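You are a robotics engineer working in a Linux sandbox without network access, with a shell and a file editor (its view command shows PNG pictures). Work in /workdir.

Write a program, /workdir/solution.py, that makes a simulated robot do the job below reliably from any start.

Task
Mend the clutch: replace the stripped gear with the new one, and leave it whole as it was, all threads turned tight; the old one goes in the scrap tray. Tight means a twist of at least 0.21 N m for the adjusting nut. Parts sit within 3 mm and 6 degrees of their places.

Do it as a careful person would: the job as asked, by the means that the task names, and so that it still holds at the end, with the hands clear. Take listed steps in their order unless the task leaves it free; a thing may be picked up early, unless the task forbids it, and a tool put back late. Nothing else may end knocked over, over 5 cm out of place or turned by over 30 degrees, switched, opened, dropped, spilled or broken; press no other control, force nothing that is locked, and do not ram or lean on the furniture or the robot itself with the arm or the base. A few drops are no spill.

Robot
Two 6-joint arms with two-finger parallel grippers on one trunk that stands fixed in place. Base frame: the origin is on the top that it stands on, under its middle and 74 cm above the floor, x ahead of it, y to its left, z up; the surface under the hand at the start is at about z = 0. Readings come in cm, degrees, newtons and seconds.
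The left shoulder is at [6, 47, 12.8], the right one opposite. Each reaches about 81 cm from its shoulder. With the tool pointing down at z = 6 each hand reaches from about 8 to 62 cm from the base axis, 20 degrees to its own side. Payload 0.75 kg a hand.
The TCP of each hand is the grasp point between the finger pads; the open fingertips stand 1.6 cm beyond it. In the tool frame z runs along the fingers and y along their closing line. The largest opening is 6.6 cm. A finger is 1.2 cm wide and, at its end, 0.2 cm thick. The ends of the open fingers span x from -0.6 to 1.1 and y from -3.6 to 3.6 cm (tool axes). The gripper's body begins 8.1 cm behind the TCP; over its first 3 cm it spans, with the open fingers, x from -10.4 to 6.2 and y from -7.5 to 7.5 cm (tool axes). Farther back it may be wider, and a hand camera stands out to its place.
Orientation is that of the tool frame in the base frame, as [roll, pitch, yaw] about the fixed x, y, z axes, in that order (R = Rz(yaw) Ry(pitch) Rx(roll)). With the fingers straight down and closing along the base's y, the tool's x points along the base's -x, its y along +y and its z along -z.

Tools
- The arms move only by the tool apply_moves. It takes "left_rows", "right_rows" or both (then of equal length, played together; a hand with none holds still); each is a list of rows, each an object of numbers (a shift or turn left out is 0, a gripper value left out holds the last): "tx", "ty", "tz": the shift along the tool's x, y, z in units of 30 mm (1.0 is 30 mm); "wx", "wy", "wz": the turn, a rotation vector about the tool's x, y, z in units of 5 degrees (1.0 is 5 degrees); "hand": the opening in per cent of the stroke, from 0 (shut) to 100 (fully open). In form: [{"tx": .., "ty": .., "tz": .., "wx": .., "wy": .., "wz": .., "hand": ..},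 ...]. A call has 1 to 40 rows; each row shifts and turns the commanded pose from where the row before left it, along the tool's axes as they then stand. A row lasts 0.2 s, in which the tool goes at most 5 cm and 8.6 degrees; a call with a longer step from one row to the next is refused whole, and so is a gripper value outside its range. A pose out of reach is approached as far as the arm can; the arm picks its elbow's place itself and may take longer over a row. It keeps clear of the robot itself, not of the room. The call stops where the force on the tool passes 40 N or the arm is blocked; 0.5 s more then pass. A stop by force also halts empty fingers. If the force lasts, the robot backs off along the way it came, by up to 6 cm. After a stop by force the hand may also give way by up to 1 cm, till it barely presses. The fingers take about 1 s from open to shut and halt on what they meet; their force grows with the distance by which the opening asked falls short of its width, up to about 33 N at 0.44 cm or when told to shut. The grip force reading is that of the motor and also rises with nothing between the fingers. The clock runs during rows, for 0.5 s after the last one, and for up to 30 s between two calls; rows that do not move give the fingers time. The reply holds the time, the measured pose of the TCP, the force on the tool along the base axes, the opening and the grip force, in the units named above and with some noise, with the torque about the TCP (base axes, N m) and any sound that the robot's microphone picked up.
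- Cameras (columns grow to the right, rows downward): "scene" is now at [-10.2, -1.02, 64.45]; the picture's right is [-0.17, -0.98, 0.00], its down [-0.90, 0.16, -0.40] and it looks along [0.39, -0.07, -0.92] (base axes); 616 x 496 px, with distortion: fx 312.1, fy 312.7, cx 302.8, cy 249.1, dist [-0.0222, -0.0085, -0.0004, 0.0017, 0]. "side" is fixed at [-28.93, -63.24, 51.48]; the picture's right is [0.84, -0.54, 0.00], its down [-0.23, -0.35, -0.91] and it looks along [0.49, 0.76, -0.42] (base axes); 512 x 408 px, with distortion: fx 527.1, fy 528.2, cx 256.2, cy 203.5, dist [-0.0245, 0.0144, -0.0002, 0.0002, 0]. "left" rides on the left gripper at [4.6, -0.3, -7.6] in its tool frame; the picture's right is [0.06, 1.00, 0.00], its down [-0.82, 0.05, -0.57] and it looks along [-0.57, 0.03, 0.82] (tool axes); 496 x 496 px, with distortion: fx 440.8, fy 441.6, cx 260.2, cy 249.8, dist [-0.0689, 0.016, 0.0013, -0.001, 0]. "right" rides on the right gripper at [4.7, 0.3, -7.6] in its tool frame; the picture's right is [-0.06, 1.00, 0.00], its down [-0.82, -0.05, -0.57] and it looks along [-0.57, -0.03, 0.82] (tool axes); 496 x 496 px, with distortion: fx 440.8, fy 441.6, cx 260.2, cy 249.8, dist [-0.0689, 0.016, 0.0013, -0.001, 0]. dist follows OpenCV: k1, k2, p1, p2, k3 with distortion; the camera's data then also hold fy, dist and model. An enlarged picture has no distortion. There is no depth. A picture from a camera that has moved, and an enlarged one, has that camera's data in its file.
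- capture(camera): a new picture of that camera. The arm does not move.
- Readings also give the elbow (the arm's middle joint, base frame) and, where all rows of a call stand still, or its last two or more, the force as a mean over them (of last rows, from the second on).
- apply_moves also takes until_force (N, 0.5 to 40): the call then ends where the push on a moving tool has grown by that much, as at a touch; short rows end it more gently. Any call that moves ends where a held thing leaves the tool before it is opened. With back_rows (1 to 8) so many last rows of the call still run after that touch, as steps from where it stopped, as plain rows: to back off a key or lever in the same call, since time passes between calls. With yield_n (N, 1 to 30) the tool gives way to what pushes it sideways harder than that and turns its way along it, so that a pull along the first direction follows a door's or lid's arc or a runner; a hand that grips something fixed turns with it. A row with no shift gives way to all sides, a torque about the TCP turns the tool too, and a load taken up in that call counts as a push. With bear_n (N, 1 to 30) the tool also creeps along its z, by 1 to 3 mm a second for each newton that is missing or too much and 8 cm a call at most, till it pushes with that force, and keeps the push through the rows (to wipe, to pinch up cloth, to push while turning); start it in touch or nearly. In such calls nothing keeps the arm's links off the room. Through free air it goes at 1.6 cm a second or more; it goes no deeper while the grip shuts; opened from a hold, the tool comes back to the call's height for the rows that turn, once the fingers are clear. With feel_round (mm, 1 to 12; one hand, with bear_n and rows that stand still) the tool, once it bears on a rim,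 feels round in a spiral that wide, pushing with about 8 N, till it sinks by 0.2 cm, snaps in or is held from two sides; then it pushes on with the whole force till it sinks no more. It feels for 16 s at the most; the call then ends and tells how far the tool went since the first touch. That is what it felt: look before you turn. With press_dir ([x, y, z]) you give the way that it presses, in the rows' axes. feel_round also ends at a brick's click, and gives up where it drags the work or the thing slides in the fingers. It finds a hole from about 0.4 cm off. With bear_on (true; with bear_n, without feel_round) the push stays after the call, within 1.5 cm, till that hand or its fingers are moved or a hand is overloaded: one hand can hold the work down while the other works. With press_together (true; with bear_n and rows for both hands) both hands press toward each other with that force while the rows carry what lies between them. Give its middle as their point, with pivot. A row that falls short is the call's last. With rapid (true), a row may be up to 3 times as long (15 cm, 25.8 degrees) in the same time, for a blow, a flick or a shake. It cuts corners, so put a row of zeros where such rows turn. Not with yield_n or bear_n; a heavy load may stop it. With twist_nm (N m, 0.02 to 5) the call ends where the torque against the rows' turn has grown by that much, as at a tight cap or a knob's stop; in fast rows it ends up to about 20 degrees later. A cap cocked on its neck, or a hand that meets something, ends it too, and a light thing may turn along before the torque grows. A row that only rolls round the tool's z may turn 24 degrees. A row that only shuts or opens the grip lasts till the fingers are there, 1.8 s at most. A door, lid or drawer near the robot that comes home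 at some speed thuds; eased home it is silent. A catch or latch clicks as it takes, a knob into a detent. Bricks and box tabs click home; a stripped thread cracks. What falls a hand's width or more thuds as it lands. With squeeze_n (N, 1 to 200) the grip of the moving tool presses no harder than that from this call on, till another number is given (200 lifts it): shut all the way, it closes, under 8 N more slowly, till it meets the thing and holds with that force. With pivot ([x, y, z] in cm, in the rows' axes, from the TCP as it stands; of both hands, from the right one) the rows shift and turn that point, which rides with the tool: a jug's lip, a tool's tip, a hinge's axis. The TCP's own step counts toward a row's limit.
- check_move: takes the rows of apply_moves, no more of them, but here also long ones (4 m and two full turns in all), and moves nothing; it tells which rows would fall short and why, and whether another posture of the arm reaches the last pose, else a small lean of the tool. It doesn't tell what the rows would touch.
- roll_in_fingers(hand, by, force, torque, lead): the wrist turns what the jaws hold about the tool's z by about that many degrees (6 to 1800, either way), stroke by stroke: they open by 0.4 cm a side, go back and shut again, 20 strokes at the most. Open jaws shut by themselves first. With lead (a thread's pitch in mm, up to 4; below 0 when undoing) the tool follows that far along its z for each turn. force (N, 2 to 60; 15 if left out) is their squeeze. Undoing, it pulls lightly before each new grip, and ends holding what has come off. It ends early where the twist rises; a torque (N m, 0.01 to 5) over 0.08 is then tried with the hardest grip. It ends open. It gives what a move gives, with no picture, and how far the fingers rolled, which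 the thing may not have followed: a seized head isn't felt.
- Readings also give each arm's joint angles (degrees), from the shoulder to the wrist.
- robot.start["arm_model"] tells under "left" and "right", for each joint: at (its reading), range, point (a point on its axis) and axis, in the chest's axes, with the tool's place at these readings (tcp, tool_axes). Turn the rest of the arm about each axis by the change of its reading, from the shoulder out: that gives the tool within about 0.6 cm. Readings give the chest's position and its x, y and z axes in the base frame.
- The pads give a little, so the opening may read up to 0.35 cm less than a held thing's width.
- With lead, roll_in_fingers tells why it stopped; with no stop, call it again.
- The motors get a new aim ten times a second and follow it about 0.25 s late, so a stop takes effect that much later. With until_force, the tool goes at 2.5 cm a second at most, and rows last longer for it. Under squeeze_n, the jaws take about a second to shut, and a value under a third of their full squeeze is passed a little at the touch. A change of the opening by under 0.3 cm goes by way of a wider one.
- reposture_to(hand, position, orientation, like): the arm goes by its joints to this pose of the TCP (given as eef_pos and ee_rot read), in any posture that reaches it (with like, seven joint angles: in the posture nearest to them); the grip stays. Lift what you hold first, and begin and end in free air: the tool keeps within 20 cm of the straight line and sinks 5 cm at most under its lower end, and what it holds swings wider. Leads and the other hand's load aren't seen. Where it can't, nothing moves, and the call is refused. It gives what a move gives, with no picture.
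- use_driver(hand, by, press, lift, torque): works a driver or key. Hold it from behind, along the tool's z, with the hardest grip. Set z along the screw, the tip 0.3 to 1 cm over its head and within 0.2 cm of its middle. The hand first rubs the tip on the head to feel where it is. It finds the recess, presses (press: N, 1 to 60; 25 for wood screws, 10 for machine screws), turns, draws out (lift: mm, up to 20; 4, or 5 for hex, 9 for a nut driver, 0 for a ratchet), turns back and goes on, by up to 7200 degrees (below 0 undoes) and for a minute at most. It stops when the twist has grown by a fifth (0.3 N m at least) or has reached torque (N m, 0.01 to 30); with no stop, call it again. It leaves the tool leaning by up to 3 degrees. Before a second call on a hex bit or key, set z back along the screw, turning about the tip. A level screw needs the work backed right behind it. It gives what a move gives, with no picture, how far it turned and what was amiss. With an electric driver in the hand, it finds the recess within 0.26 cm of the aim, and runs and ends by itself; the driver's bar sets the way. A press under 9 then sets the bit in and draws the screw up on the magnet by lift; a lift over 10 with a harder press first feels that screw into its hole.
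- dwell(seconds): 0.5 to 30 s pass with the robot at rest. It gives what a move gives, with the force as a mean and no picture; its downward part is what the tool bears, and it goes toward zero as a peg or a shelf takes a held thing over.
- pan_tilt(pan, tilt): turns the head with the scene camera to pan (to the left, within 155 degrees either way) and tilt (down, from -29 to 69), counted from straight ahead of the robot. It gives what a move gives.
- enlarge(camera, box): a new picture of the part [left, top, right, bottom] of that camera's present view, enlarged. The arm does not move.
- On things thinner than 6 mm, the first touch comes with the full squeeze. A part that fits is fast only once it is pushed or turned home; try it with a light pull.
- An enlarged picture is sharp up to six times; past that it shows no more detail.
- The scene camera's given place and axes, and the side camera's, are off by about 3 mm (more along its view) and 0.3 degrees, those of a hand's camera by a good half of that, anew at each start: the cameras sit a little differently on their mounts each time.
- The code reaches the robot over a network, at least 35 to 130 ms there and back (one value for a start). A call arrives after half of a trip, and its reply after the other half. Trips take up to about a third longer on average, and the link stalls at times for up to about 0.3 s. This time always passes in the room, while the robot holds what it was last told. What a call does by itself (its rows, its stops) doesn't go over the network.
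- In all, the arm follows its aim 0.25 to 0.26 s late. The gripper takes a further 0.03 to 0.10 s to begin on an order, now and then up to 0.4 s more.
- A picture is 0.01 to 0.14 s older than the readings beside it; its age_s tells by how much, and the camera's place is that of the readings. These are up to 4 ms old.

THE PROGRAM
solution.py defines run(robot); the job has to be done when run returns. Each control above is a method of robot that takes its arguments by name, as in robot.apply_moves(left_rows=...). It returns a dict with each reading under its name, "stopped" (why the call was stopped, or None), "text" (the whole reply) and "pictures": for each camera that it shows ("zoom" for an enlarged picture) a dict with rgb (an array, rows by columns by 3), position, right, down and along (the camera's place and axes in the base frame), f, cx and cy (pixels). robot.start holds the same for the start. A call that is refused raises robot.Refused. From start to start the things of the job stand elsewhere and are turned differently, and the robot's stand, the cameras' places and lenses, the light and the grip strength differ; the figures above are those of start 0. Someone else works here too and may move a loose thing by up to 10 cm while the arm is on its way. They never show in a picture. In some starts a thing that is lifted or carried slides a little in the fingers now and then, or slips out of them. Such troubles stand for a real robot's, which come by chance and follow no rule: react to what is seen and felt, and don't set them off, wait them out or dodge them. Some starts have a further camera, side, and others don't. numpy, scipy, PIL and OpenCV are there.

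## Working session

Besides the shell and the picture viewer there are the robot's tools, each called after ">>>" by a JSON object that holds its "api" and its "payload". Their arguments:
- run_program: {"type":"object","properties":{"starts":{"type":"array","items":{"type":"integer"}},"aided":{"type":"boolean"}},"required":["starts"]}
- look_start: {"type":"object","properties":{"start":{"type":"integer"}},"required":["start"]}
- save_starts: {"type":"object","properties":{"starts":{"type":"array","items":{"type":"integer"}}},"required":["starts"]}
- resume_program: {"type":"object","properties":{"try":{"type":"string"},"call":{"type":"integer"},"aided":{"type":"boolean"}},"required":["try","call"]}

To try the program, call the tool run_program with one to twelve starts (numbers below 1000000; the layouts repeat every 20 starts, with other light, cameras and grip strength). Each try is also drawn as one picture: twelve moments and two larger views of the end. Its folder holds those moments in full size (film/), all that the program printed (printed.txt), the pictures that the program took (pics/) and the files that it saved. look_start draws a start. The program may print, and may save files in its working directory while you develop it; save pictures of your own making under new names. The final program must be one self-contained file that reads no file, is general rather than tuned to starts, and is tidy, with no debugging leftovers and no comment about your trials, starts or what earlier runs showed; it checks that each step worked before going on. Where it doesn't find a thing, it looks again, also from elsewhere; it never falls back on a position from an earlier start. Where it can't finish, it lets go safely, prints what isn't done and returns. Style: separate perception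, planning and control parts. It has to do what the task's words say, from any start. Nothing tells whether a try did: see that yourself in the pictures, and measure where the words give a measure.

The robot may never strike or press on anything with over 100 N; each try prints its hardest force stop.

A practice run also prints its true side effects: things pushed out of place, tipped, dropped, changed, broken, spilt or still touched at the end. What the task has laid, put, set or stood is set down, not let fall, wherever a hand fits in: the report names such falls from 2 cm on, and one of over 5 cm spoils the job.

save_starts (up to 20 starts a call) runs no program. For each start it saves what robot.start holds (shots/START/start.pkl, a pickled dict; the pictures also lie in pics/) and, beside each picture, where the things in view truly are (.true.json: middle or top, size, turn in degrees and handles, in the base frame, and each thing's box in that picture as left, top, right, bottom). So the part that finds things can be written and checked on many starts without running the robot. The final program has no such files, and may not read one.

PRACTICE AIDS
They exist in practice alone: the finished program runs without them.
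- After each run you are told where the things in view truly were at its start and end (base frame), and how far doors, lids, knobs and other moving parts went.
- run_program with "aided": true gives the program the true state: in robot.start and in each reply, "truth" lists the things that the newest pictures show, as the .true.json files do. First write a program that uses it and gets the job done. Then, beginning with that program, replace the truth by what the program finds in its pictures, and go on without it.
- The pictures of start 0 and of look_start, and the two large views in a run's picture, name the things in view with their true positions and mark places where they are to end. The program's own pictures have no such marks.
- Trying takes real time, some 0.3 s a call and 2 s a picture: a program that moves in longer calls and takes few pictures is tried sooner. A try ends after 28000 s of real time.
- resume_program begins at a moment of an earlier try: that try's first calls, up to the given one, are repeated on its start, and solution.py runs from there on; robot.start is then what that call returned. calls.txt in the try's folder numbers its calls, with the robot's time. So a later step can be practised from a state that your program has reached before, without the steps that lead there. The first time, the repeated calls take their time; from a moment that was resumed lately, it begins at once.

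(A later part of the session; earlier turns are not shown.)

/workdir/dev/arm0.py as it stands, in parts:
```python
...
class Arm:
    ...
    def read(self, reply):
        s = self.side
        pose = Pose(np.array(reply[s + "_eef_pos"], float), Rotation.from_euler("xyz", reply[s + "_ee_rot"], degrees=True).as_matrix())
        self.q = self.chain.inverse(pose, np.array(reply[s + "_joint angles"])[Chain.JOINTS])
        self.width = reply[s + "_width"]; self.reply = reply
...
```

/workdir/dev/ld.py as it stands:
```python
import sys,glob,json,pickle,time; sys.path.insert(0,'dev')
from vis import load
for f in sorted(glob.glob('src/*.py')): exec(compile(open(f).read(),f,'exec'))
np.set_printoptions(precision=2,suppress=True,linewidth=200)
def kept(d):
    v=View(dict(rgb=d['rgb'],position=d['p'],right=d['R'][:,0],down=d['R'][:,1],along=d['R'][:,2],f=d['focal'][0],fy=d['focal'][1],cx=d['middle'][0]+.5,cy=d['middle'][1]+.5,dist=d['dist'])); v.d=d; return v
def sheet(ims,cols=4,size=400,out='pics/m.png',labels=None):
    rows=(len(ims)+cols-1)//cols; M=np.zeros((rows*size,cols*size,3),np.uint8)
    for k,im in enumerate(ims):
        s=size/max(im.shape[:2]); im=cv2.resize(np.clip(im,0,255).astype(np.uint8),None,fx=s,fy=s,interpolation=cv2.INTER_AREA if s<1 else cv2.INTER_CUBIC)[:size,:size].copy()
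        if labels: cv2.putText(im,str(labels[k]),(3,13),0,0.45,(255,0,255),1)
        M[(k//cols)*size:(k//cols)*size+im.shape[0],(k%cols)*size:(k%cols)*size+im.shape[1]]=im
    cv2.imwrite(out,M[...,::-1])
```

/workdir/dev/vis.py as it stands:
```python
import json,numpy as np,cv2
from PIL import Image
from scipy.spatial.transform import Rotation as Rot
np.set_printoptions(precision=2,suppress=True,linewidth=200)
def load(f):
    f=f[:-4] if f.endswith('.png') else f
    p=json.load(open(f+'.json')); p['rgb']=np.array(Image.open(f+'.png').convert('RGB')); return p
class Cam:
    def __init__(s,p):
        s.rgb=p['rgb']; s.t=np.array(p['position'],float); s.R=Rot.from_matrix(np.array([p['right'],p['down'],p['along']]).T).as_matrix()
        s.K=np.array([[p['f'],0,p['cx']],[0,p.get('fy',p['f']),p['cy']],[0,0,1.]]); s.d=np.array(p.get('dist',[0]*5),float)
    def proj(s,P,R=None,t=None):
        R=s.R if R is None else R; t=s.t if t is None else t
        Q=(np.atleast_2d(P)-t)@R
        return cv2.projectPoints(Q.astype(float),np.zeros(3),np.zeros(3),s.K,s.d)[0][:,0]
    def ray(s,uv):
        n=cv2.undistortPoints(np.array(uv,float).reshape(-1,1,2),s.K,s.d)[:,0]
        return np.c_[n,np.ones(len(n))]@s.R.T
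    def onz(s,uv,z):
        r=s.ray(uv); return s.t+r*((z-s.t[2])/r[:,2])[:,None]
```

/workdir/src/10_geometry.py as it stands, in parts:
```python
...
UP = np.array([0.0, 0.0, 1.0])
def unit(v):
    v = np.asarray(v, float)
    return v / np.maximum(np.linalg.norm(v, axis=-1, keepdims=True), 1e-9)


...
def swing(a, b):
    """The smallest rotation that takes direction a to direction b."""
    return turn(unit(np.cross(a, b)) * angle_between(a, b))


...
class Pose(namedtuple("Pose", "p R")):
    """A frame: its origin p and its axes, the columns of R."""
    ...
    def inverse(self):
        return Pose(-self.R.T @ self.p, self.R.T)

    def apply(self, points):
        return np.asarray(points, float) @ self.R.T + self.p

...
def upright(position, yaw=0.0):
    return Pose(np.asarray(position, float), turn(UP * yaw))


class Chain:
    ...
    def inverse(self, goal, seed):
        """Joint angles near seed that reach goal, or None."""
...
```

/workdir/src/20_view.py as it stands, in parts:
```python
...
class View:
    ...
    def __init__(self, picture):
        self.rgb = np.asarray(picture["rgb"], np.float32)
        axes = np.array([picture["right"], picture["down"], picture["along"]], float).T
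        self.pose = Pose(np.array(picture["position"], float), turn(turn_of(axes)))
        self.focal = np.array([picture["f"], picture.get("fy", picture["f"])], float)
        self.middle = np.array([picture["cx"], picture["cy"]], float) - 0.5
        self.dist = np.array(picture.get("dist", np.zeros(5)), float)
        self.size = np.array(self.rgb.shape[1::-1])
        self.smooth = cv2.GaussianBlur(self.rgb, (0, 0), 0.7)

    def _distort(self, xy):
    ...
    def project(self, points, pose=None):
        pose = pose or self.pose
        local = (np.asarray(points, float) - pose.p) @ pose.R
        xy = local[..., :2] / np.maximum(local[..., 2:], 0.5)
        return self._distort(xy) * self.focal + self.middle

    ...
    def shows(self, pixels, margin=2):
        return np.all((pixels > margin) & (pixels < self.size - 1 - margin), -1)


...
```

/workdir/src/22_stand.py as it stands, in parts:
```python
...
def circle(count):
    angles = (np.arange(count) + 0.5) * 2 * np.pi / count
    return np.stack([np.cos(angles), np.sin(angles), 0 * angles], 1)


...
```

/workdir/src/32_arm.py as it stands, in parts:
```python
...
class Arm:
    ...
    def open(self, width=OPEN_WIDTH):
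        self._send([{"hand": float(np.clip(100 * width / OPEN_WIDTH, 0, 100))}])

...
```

View /workdir/pics/m.png

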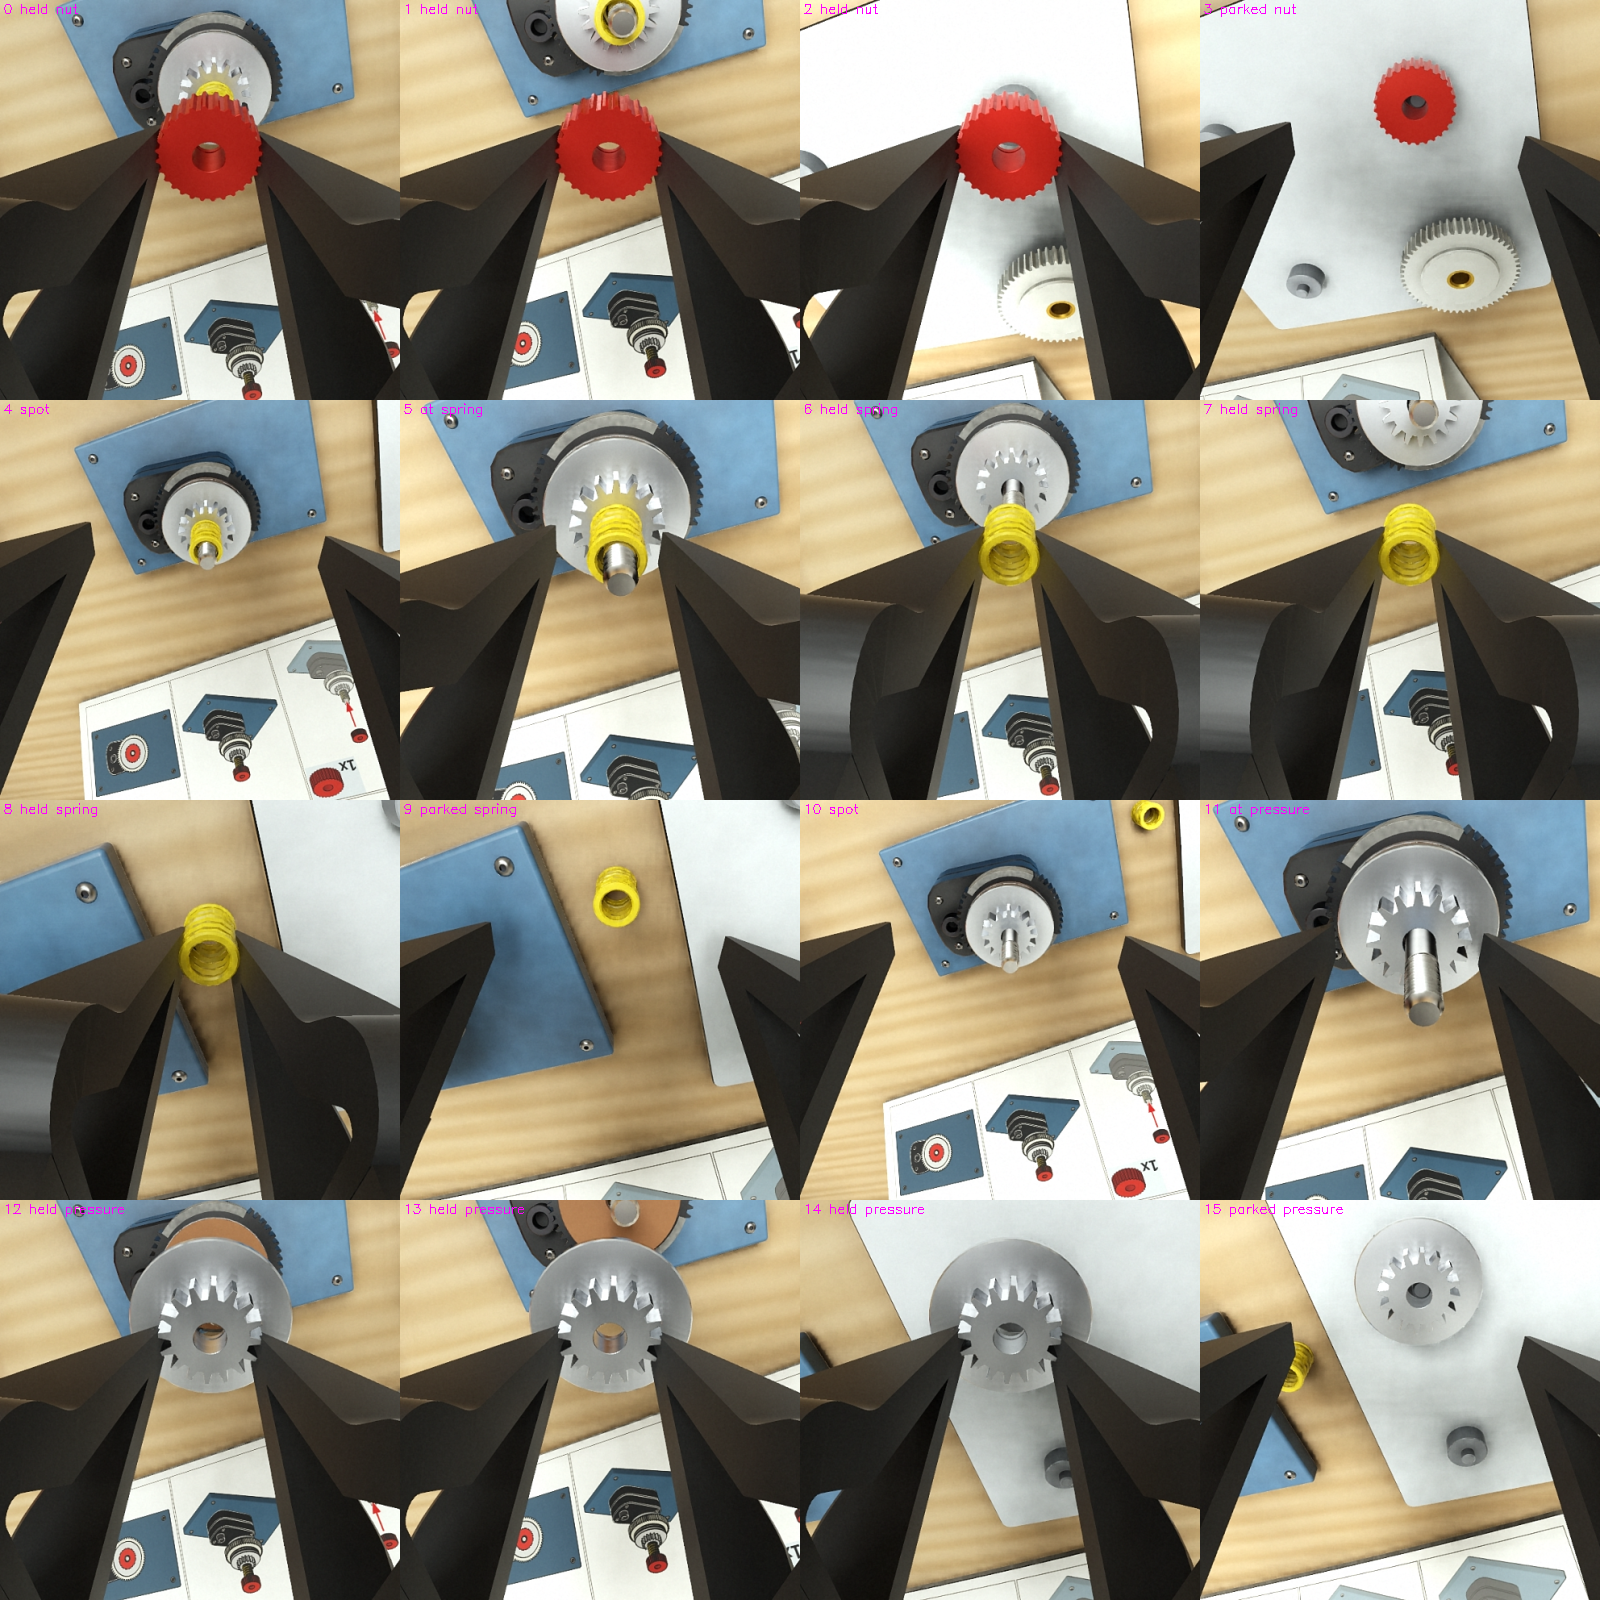

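View /workdir/pics/m2.png

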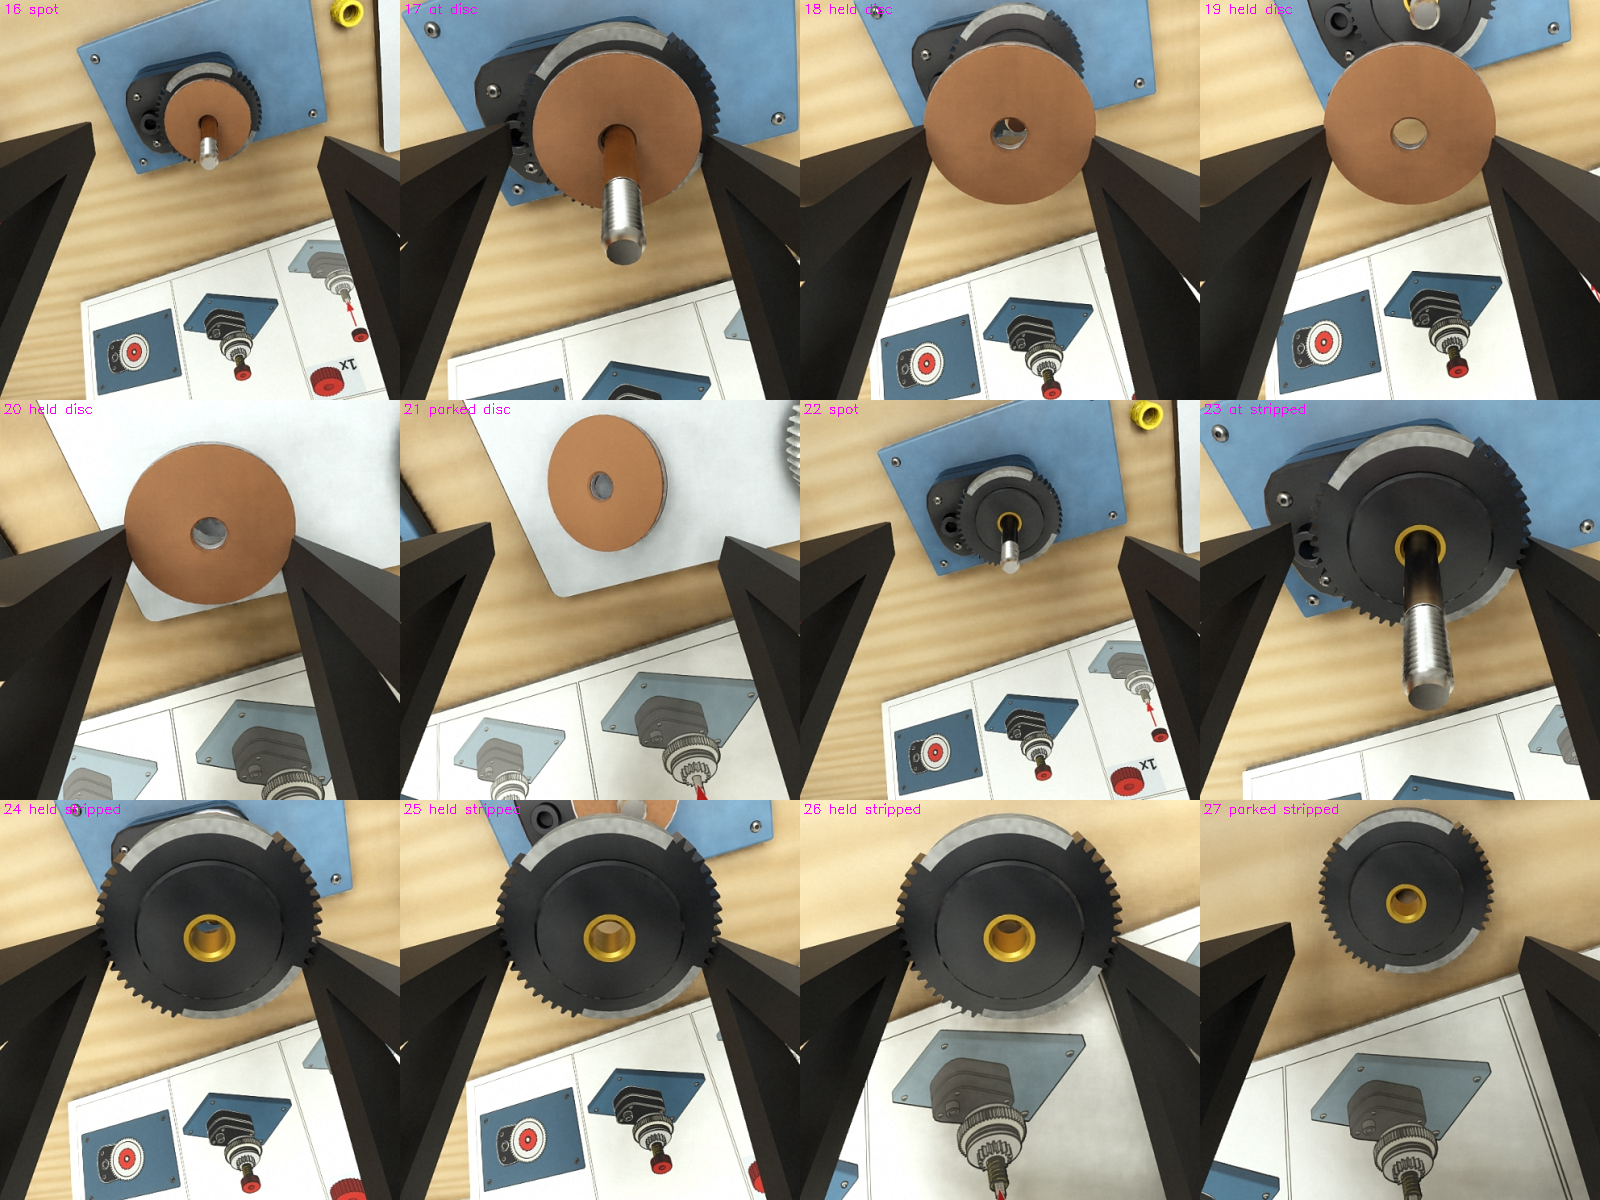

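```bash
cd /workdir && python3 - <<'E'
exec(open('dev/ld.py').read())
ims=[load(f'shots/{k}/pics/000_scene')['rgb'][90:400,70:480] for k in range(20)]
sheet(ims,5,330,labels=list(range(20)))
im=cv2.imread('pics/m.png'); im=np.vstack([im[k*330:k*330+250] for k in range(4)]); cv2.imwrite('pics/m.png',im)
E
```

```text
(no output)
```

View /workdir/pics/m.png

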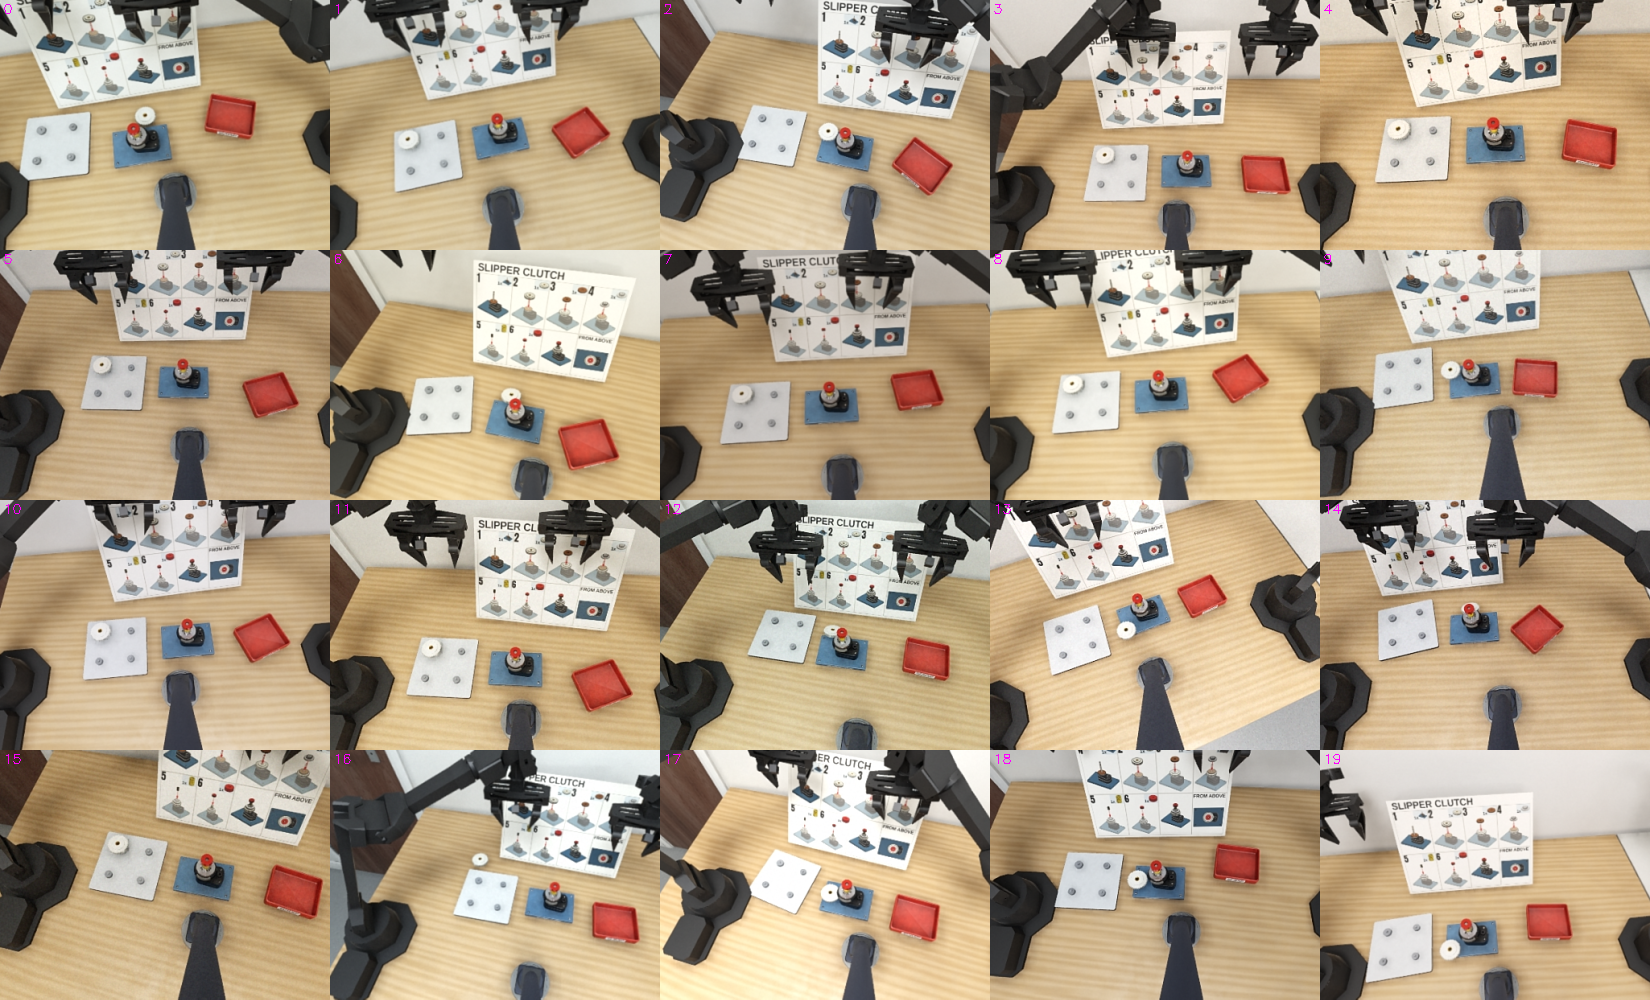

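```bash
cd /workdir && python3 - <<'E'
exec(open('dev/ld.py').read())
def uv(rgb):
    l=np.log(rgb+12.); return np.stack([l[...,0]-l[...,1],l[...,1]-l[...,2]],-1)
for cam in ('scene','left','right'):
    o=[]
    for k in range(20):
        im=cv2.GaussianBlur(load(f'shots/{k}/pics/000_{cam}')['rgb'].astype(np.float32),(0,0),1.5); c=uv(im)
        m=(np.abs(c-[0.17,0.36])<[0.13,0.2]).all(-1)&(im.mean(2)>90)
        w=(np.abs(c)<0.12).all(-1)&(im.mean(2)>130)&(im.max(2)<248)
        if m.sum()>2000: o.append(np.r_[np.median(c[m],0),np.median(c[w],0),np.median(im[m][:,1])])
    o=np.array(o); print(cam,len(o),o.mean(0),o.std(0),o.min(0),o.max(0))
P=pickle.load(open('runs/012_start4/pics.pkl','rb'))
s=496/400
for n,i,x,y in (('nut',0,180,170),('nut',3,190,110),('spring',7,210,180),('spring',9,215,122),('disc',19,170,100),('disc',21,230,100),('hub',25,175,10),('brass',25,210,159),('brassnew',3,250,280),('gear',3,235,280),('old',25,170,130),('plate',14,160,80),('plate',15,170,70),('plate top',14,210,165),('board',15,300,150),('woodshadow',21,200,200),('finger',15,60,180),('blue',9,60,80)):
    c=cv2.GaussianBlur(P[i]['rgb'].astype(np.float32),(0,0),1)[int(y*s),int(x*s)]; print(n,c,uv(c))
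ims=[P[1]['rgb'][100:270,175:345],P[7]['rgb'][100:270,175:345],P[14]['rgb'][30:260,145:375],P[3]['rgb'][255:405,240:410],P[25]['rgb'][0:300,110:410],P[28]['rgb'][60:240,150:330]]
sheet(ims,3,500)
E
```

```text
scene 20 [  0.13   0.26   0.01   0.02 183.96] [ 0.02  0.02  0.02  0.02 12.27] [  0.1    0.22  -0.03  -0.   158.93] [  0.16   0.3    0.04   0.06 210.31]
left 19 [  0.16   0.29   0.02   0.04 162.25] [ 0.02  0.03  0.02  0.02 20.29] [  0.12   0.25  -0.01   0.01 113.52] [  0.2    0.35   0.04   0.08 191.96]
right 18 [  0.15   0.28   0.03   0.04 175.87] [ 0.03  0.03  0.03  0.03 12.87] [  0.1    0.22  -0.02  -0.02 144.69] [  0.22   0.33   0.1    0.1  194.16]
nut [157.13  30.12  21.86] [1.39 0.22]
nut [187.53  42.05  31.09] [1.31 0.23]
spring [200.47 183.57  66.47] [0.08 0.91]
spring [233.31 218.47  48.08] [0.06 1.34]
disc [169.76 119.34  80.12] [0.32 0.35]
disc [174.73 122.96  80.56] [0.32 0.38]
hub [191.64 160.54 134.14] [0.17 0.17]
brass [176.83 141.27  37.68] [0.21 1.13]
brassnew [108.28  78.68  18.71] [0.28 1.08]
gear [215.36 219.26 208.87] [-0.02  0.05]
old [57.06 58.09 56.82] [-0.01  0.02]
plate [161.63 166.14 165.47] [-0.03  0.  ]
plate [211.15 215.78 213.68] [-0.02  0.01]
plate top [128.88 131.56 126.55] [-0.02  0.04]
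board [213.37 221.11 217.02] [-0.03  0.02]
woodshadow [169.11 141.7   97.32] [0.16 0.34]
finger [11.12 10.74  9.33] [0.02 0.06]
blue [106.84 150.18 181.58] [-0.31 -0.18]
```

View /workdir/pics/m.png

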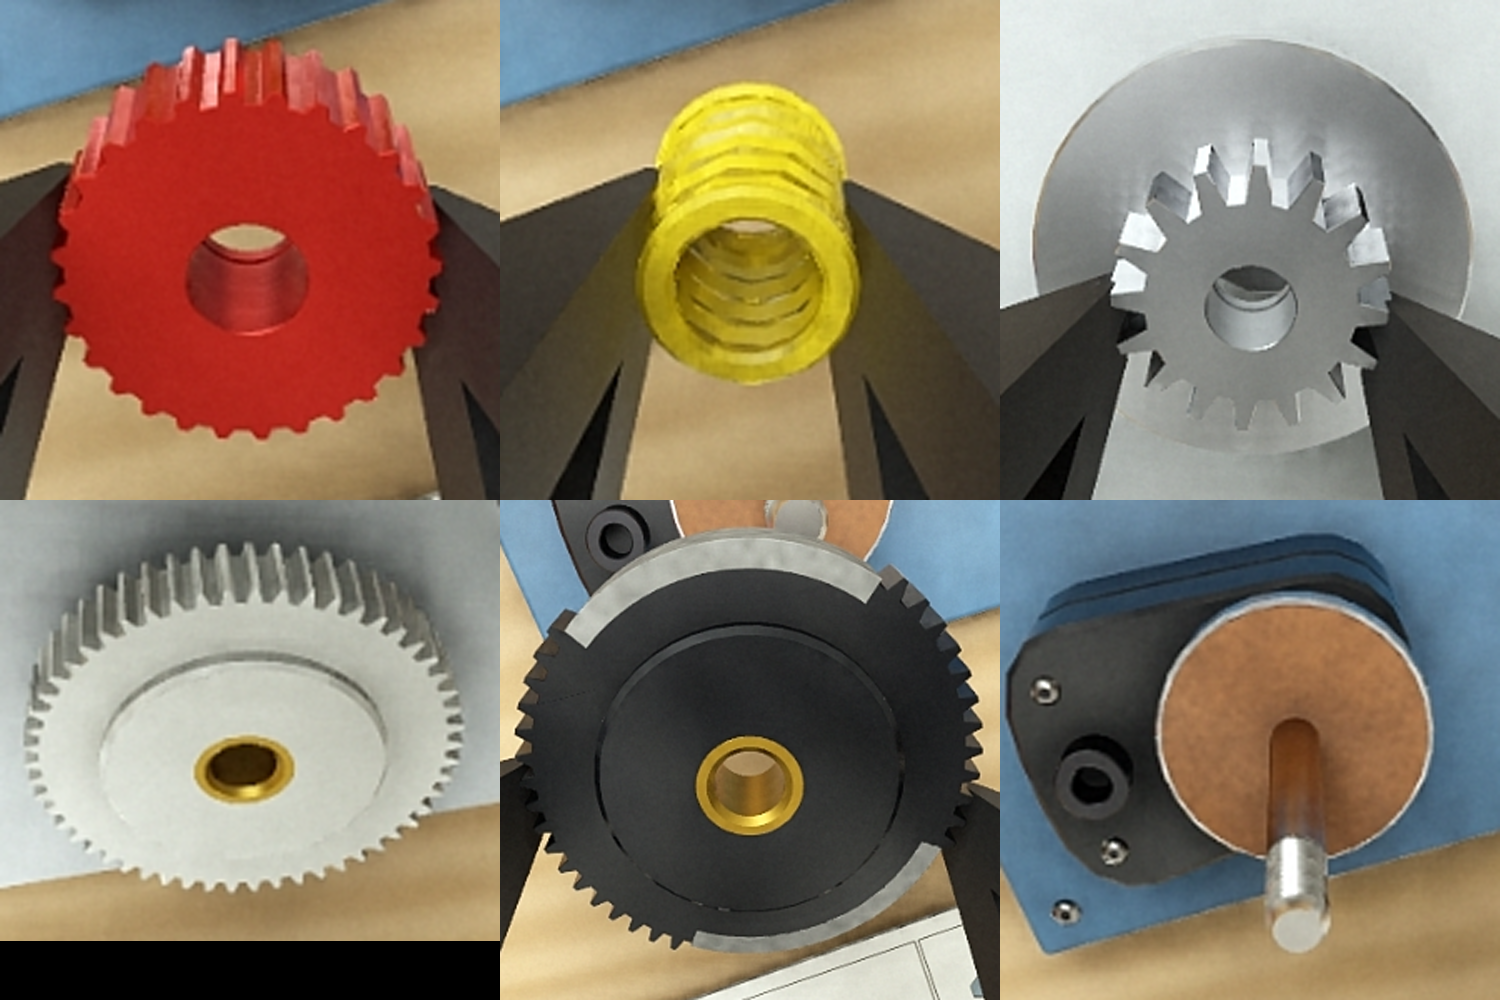

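```bash
cd /workdir && cat > src/24_parts.py <<'E'
# ---- the round parts ----------------------------------------------------------

# Colours as (middle, half range) of ln(R/G), ln(G/B) and ln(G).
RED = np.array([[1.3, 0.2, 4.2], [0.7, 0.4, 2.0]])
YELLOW = np.array([[0.08, 1.4, 5.1], [0.14, 0.75, 1.0]])
BRASS = np.array([[0.22, 1.25, 5.0], [0.2, 0.65, 1.0]])
BROWN = np.array([[0.37, 0.38, 4.9], [0.12, 0.2, 0.9]])
GREY = np.array([[0.0, 0.03, 5.1], [0.11, 0.14, 0.8]])
WHITE = np.array([[0.01, 0.06, 5.4], [0.1, 0.13, 0.7]])
BLACK = np.array([[0.0, 0.02, 3.6], [0.2, 0.2, 1.1]])
BLUE = np.array([[-0.35, -0.2, 4.8], [0.22, 0.17, 1.0]])


def likeness(rgb, colour):
    """From 0 to 1: how well these pixels match a colour."""
    r, g, b = np.moveaxis(np.log(rgb + 12), -1, 0)
    apart = sum(((value - middle) / half) ** 2 for value, middle, half in zip((r - g, g - b, g), *colour))
    return 1 / (1 + apart * apart * apart)


# A circular edge of a part: its radius and height, the way (radial, axial) that leads off
# the plain face beside it, that face's colour and width, the arc of the circle that can
# be seen (0 faces the camera) and its weight in the fit.
Edge = namedtuple("Edge", "radius z way colour width arc weight")
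OUTWARD, INWARD, OVER, UNDER = (1, 0), (-1, 0), (0.9, 0.4), (0.8, -0.6)
ROUND, NEAR, FAR = (0, 360), (-55, 55), (75, 285)

# A part stands on z = 0 and is taken where it is grip_width wide, with the fingertips at grip_z.
Part = namedtuple("Part", "name radius height grip_width grip_z edges")


def gear(name, colour):
    return Part(name, 2.9, 1.4, 5.8, 0.4, (
        Edge(0.62, 1.4, OUTWARD, BRASS, 0.16, ROUND, 1.0),
        Edge(0.62, 1.4, INWARD, colour, 1.0, ROUND, 0.5),
        Edge(1.8, 1.4, OUTWARD, colour, 1.0, NEAR, 0.2),
        Edge(2.7, 1.2, OUTWARD, colour, 0.8, ROUND, 2.0)))


OLD_GEAR = gear("stripped gear", BLACK)
NEW_GEAR = gear("new gear", WHITE)
DISC = Part("friction disc", 2.3, 0.5, 4.6, 0.05, (
    Edge(2.3, 0.5, OUTWARD, BROWN, 1.6, ROUND, 2.0),
    Edge(0.47, 0.5, INWARD, BROWN, 1.6, ROUND, 1.0)))
PLATE = Part("pressure plate", 2.3, 1.2, 2.8, 0.55, (
    Edge(2.3, 0.3, OUTWARD, GREY, 0.6, ROUND, 1.5),
    Edge(1.05, 1.2, OUTWARD, GREY, 0.6, ROUND, 1.0),
    Edge(0.45, 1.2, INWARD, GREY, 0.6, ROUND, 1.0)))
SPRING = Part("spring", 0.75, 2.0, 1.5, 0.6, (
    Edge(0.75, 2.0, OVER, YELLOW, 0.24, FAR, 1.5),
    Edge(0.75, 0.0, UNDER, YELLOW, 0.24, NEAR, 1.0),
    Edge(0.5, 2.0, INWARD, YELLOW, 0.24, ROUND, 0.7)))
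NUT = Part("adjusting nut", 1.4, 1.4, 2.8, 0.4, (
    Edge(1.31, 1.4, OUTWARD, RED, 0.8, ROUND, 2.0),
    Edge(1.33, 0.0, UNDER, RED, 0.4, NEAR, 0.4),
    Edge(0.43, 1.4, INWARD, RED, 0.8, ROUND, 1.2)))


def match(view, part, places, axes, blur, count=41):
    """How well the part explains the picture at each of these places of its foot."""
    image = view.blurred(blur)
    gap = 1.1 * blur / view.scale(places.mean(0))
    sideways = unit(np.cross(axes, view.pose.p - places))
    frames = np.stack([np.cross(sideways, axes), sideways, axes], 1)
    total = 0.0
    for edge in part.edges:
        angles = np.radians(np.linspace(*edge.arc, count, endpoint=edge.arc != ROUND))
        steps = np.array([[-min(gap, edge.width / 2)], [gap], [-min(2.5 * gap, edge.width / 2)]])
        radii, heights = edge.radius + steps * edge.way[0], edge.z + steps * edge.way[1]
        probes = np.stack([radii * np.cos(angles), radii * np.sin(angles), heights + 0 * angles], -1)
        pixels = view.project(places[:, None] + probes.reshape(-1, 3) @ frames).astype(np.float32)
        on, off, face = np.split(cv2.remap(image, pixels, None, cv2.INTER_LINEAR), 3, 1)
        across = np.log1p(((on - off) ** 2).sum(-1) / 100)
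        along = np.log1p((np.gradient(face, axis=1) ** 2).sum(-1) / 100)
        shown = view.shows(pixels[:, count:2 * count])
        total += edge.weight * (shown * likeness(face, edge.colour) * (2 + across - 0.5 * along)).mean(1)
    return total / sum(edge.weight for edge in part.edges)


def fit_part(view, part, guess, shift, rise, tilt):
    """The part's pose near a guess, given how far off that may be, and the fit's score."""
    random = np.random.default_rng(0)
    spread = np.array([shift, shift, rise, np.radians(tilt), np.radians(tilt)]) + 1e-4
    scale = view.scale(guess.p)

    def poses(x):
        axes = unit(guess.axis + x[:, 3:] @ guess.R[:, :2].T)
        return guess.apply(x[:, :3]) + (guess.axis - axes) * part.height / 2, axes

    mean, cov = np.zeros(5), np.diag(spread ** 2)
    widest = np.clip(0.6 * shift, 0.05, 0.15) * scale
    for turn_number, blur in enumerate(np.r_[np.geomspace(max(widest, 1.0), 1.0, 9), [1.0] * 4]):
        x = random.multivariate_normal(mean, cov, 250 if turn_number else 1000)
        scores = match(view, part, *poses(x), blur) - 0.01 * ((x / spread) ** 2).sum(1)
        best = x[np.argsort(-scores)[:20]]
        mean, cov = best.mean(0), 1.3 * np.cov(best.T) + 0.5 * np.outer(best.mean(0) - mean, best.mean(0) - mean)
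    place, axis = poses(mean[None])
    return Pose(place[0], swing(UP, axis[0])), float(match(view, part, place, axis, 1.0, 97)[0])


E
python3 - <<'E'
s=open('src/20_view.py').read()
s=s.replace("""        self.smooth = cv2.GaussianBlur(self.rgb, (0, 0), 0.7)
""","""        self._blurred = {}
        self.smooth = self.blurred(0.7)

    def blurred(self, blur):
        blur = round(float(blur), 1)
        if blur not in self._blurred:
            self._blurred[blur] = cv2.GaussianBlur(self.rgb, (0, 0), blur)
        return self._blurred[blur]
""")
open('src/20_view.py','w').write(s)
s=open('dev/ld.py').read()
s+='''
PARTS={'nut':NUT,'spring':SPRING,'pressure':PLATE,'disc':DISC,'stripped':OLD_GEAR,'new':NEW_GEAR}
def tru(d,key):
    t=[v for k,v in d['truth'].items() if key in k][0]; return np.array(t['centre'])-UP*PARTS[key].height/2,t['tilt']
def overlay(v,part,pose,size=400,marg=1.35):
    c=v.project(pose.apply([0,0,part.height/2])); h=max(part.radius,1.1)*v.scale(pose.p)*marg; s=size/(2*h)
    M=np.array([[s,0,-s*(c[0]-h)],[0,s,-s*(c[1]-h)]]); im=cv2.warpAffine(v.rgb,M,(size,size),flags=cv2.INTER_CUBIC).clip(0,255).astype(np.uint8)
    y=unit(np.cross(pose.axis,v.pose.p-pose.p)); x=np.cross(y,pose.axis)
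    for e in part.edges:
        for a in np.radians(np.linspace(*e.arc,30)):
            p=(v.project(pose.p+pose.axis*e.z+e.radius*(x*np.cos(a)+y*np.sin(a)))-c+h)*s
            cv2.circle(im,tuple(int(round(k*4)) for k in p),5,(0,255,255),-1,cv2.LINE_AA,2)
    return im
'''
open('dev/ld.py','w').write(s)
E
cat > dev/b1.py <<'E'
exec(open('dev/ld.py').read())
P=pickle.load(open('runs/012_start4/pics.pkl','rb'))
jobs=[(i,d['tag'].split()[1]) for i,d in enumerate(P) if ' ' in d['tag']]+[(3,'new'),(4,'spring'),(10,'pressure'),(16,'disc'),(22,'stripped')]
ims=[];lab=[]
for i,k in jobs:
    d=P[i]; v=kept(d); p,t=tru(d,k); t0=time.time()
    pose,s=fit_part(v,PARTS[k],upright(p+[.2,-.2,.1]),0.3,0.25,15 if t>10 else 5)
    print(i,d['tag'],k,pose.p-p,np.degrees(pose.axis[:2]),t,'%.2f'%s,'%.2fs'%(time.time()-t0), (Pose(*d['tool']).inverse()@pose).p if 'tool' in d else '')
    ims.append(overlay(v,PARTS[k],pose,270)); lab.append(i)
sheet(ims,6,270,labels=lab)
E
python3 dev/b1.py
```

```text
0 held nut nut [ 0.14 -0.04 -0.08] [-4.16  0.52] 0 4.04 0.21s [0.27 0.03 2.11]
1 held nut nut [0.11 0.07 0.05] [-3.76 -0.1 ] 1 4.12 0.16s [0.34 0.03 2.04]
2 held nut nut [-0.15  0.08 -0.02] [-1.86  0.53] 0 4.37 0.16s [0.39 0.02 2.  ]
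3 parked nut nut [ 0.2  -0.02 -0.17] [-13.49   4.1 ] 0 5.11 0.16s 
5 at spring spring [0.08 0.02 0.04] [-2.93  0.51] 0 4.37 0.16s 
6 held spring spring [ 0.08  0.05 -0.11] [-1.98  0.12] 0 5.42 0.17s [0.56 0.03 2.13]
7 held spring spring [ 0.07  0.06 -0.1 ] [-1.67 -0.02] 1 5.30 0.17s [0.57 0.02 2.12]
8 held spring spring [ 0.    0.09 -0.04] [-1.68 -0.04] 1 5.20 0.15s [0.57 0.02 2.13]
9 parked spring spring [ 0.03  0.1  -0.02] [-1.37  0.59] 0 5.77 0.23s 
11 at pressure pressure [0.03 0.06 0.06] [ 0.3  -1.39] 0 4.71 0.17s 
12 held pressure pressure [-0.05  0.1   0.09] [-0.42 -1.71] 1 4.34 0.17s [0.84 0.04 2.07]
13 held pressure pressure [ 0.   -0.    0.01] [-0.6  -1.46] 1 4.12 0.16s [0.82 0.04 2.13]
14 held pressure pressure [-0.1   0.04  0.02] [-0.54 -0.7 ] 1 4.13 0.16s [0.8  0.02 2.15]
15 parked pressure pressure [-0.08  0.05  0.01] [-0.12  0.43] 0 4.73 0.15s 
17 at disc disc [ 0.09  0.01 -0.19] [-3.1 -0.4] 0 4.06 0.12s 
18 held disc disc [ 0.07 -0.03 -0.17] [-1.81  0.57] 1 5.01 0.11s [0.79 0.01 1.75]
19 held disc disc [ 0.01 -0.02 -0.18] [-0.59  0.38] 1 5.05 0.11s [0.77 0.01 1.75]
20 held disc disc [-0.12  0.1  -0.18] [-1.77  1.24] 1 5.73 0.11s [0.77 0.01 1.79]
21 parked disc disc [ 0.05  0.26 -0.09] [-18.62 -21.95] 31 5.40 0.12s 
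23 at stripped stripped [-0.47  0.02  0.54] [8.81 4.61] 0 2.94 0.20s 
24 held stripped stripped [-0.42  0.09  0.41] [9.04 0.42] 1 3.26 0.19s [ 1.37 -0.11  1.61]
25 held stripped stripped [-0.39  0.04  0.35] [9.09 0.71] 1 3.44 0.20s [ 1.37 -0.11  1.62]
26 held stripped stripped [-0.33  0.11  0.21] [7.44 2.6 ] 1 2.95 0.20s [ 1.23 -0.14  1.85]
27 parked stripped stripped [-0.29  0.   -0.13] [6.19 2.72] 0 3.46 0.19s 
3 parked nut new [-0.24  0.11  0.04] [0.07 0.23] 0 4.77 0.18s 
4 spot spring [ 0.03 -0.02  0.18] [-2.96  0.88] 0 4.40 0.15s 
10 spot pressure [0.07 0.01 0.01] [-0.22 -0.11] 0 5.44 0.14s 
16 spot disc [ 0.09 -0.03 -0.22] [-2.23 -0.47] 0 4.61 0.11s 
22 spot stripped [-0.14 -0.06  0.07] [12.51  3.88] 0 2.67 0.19s 
```

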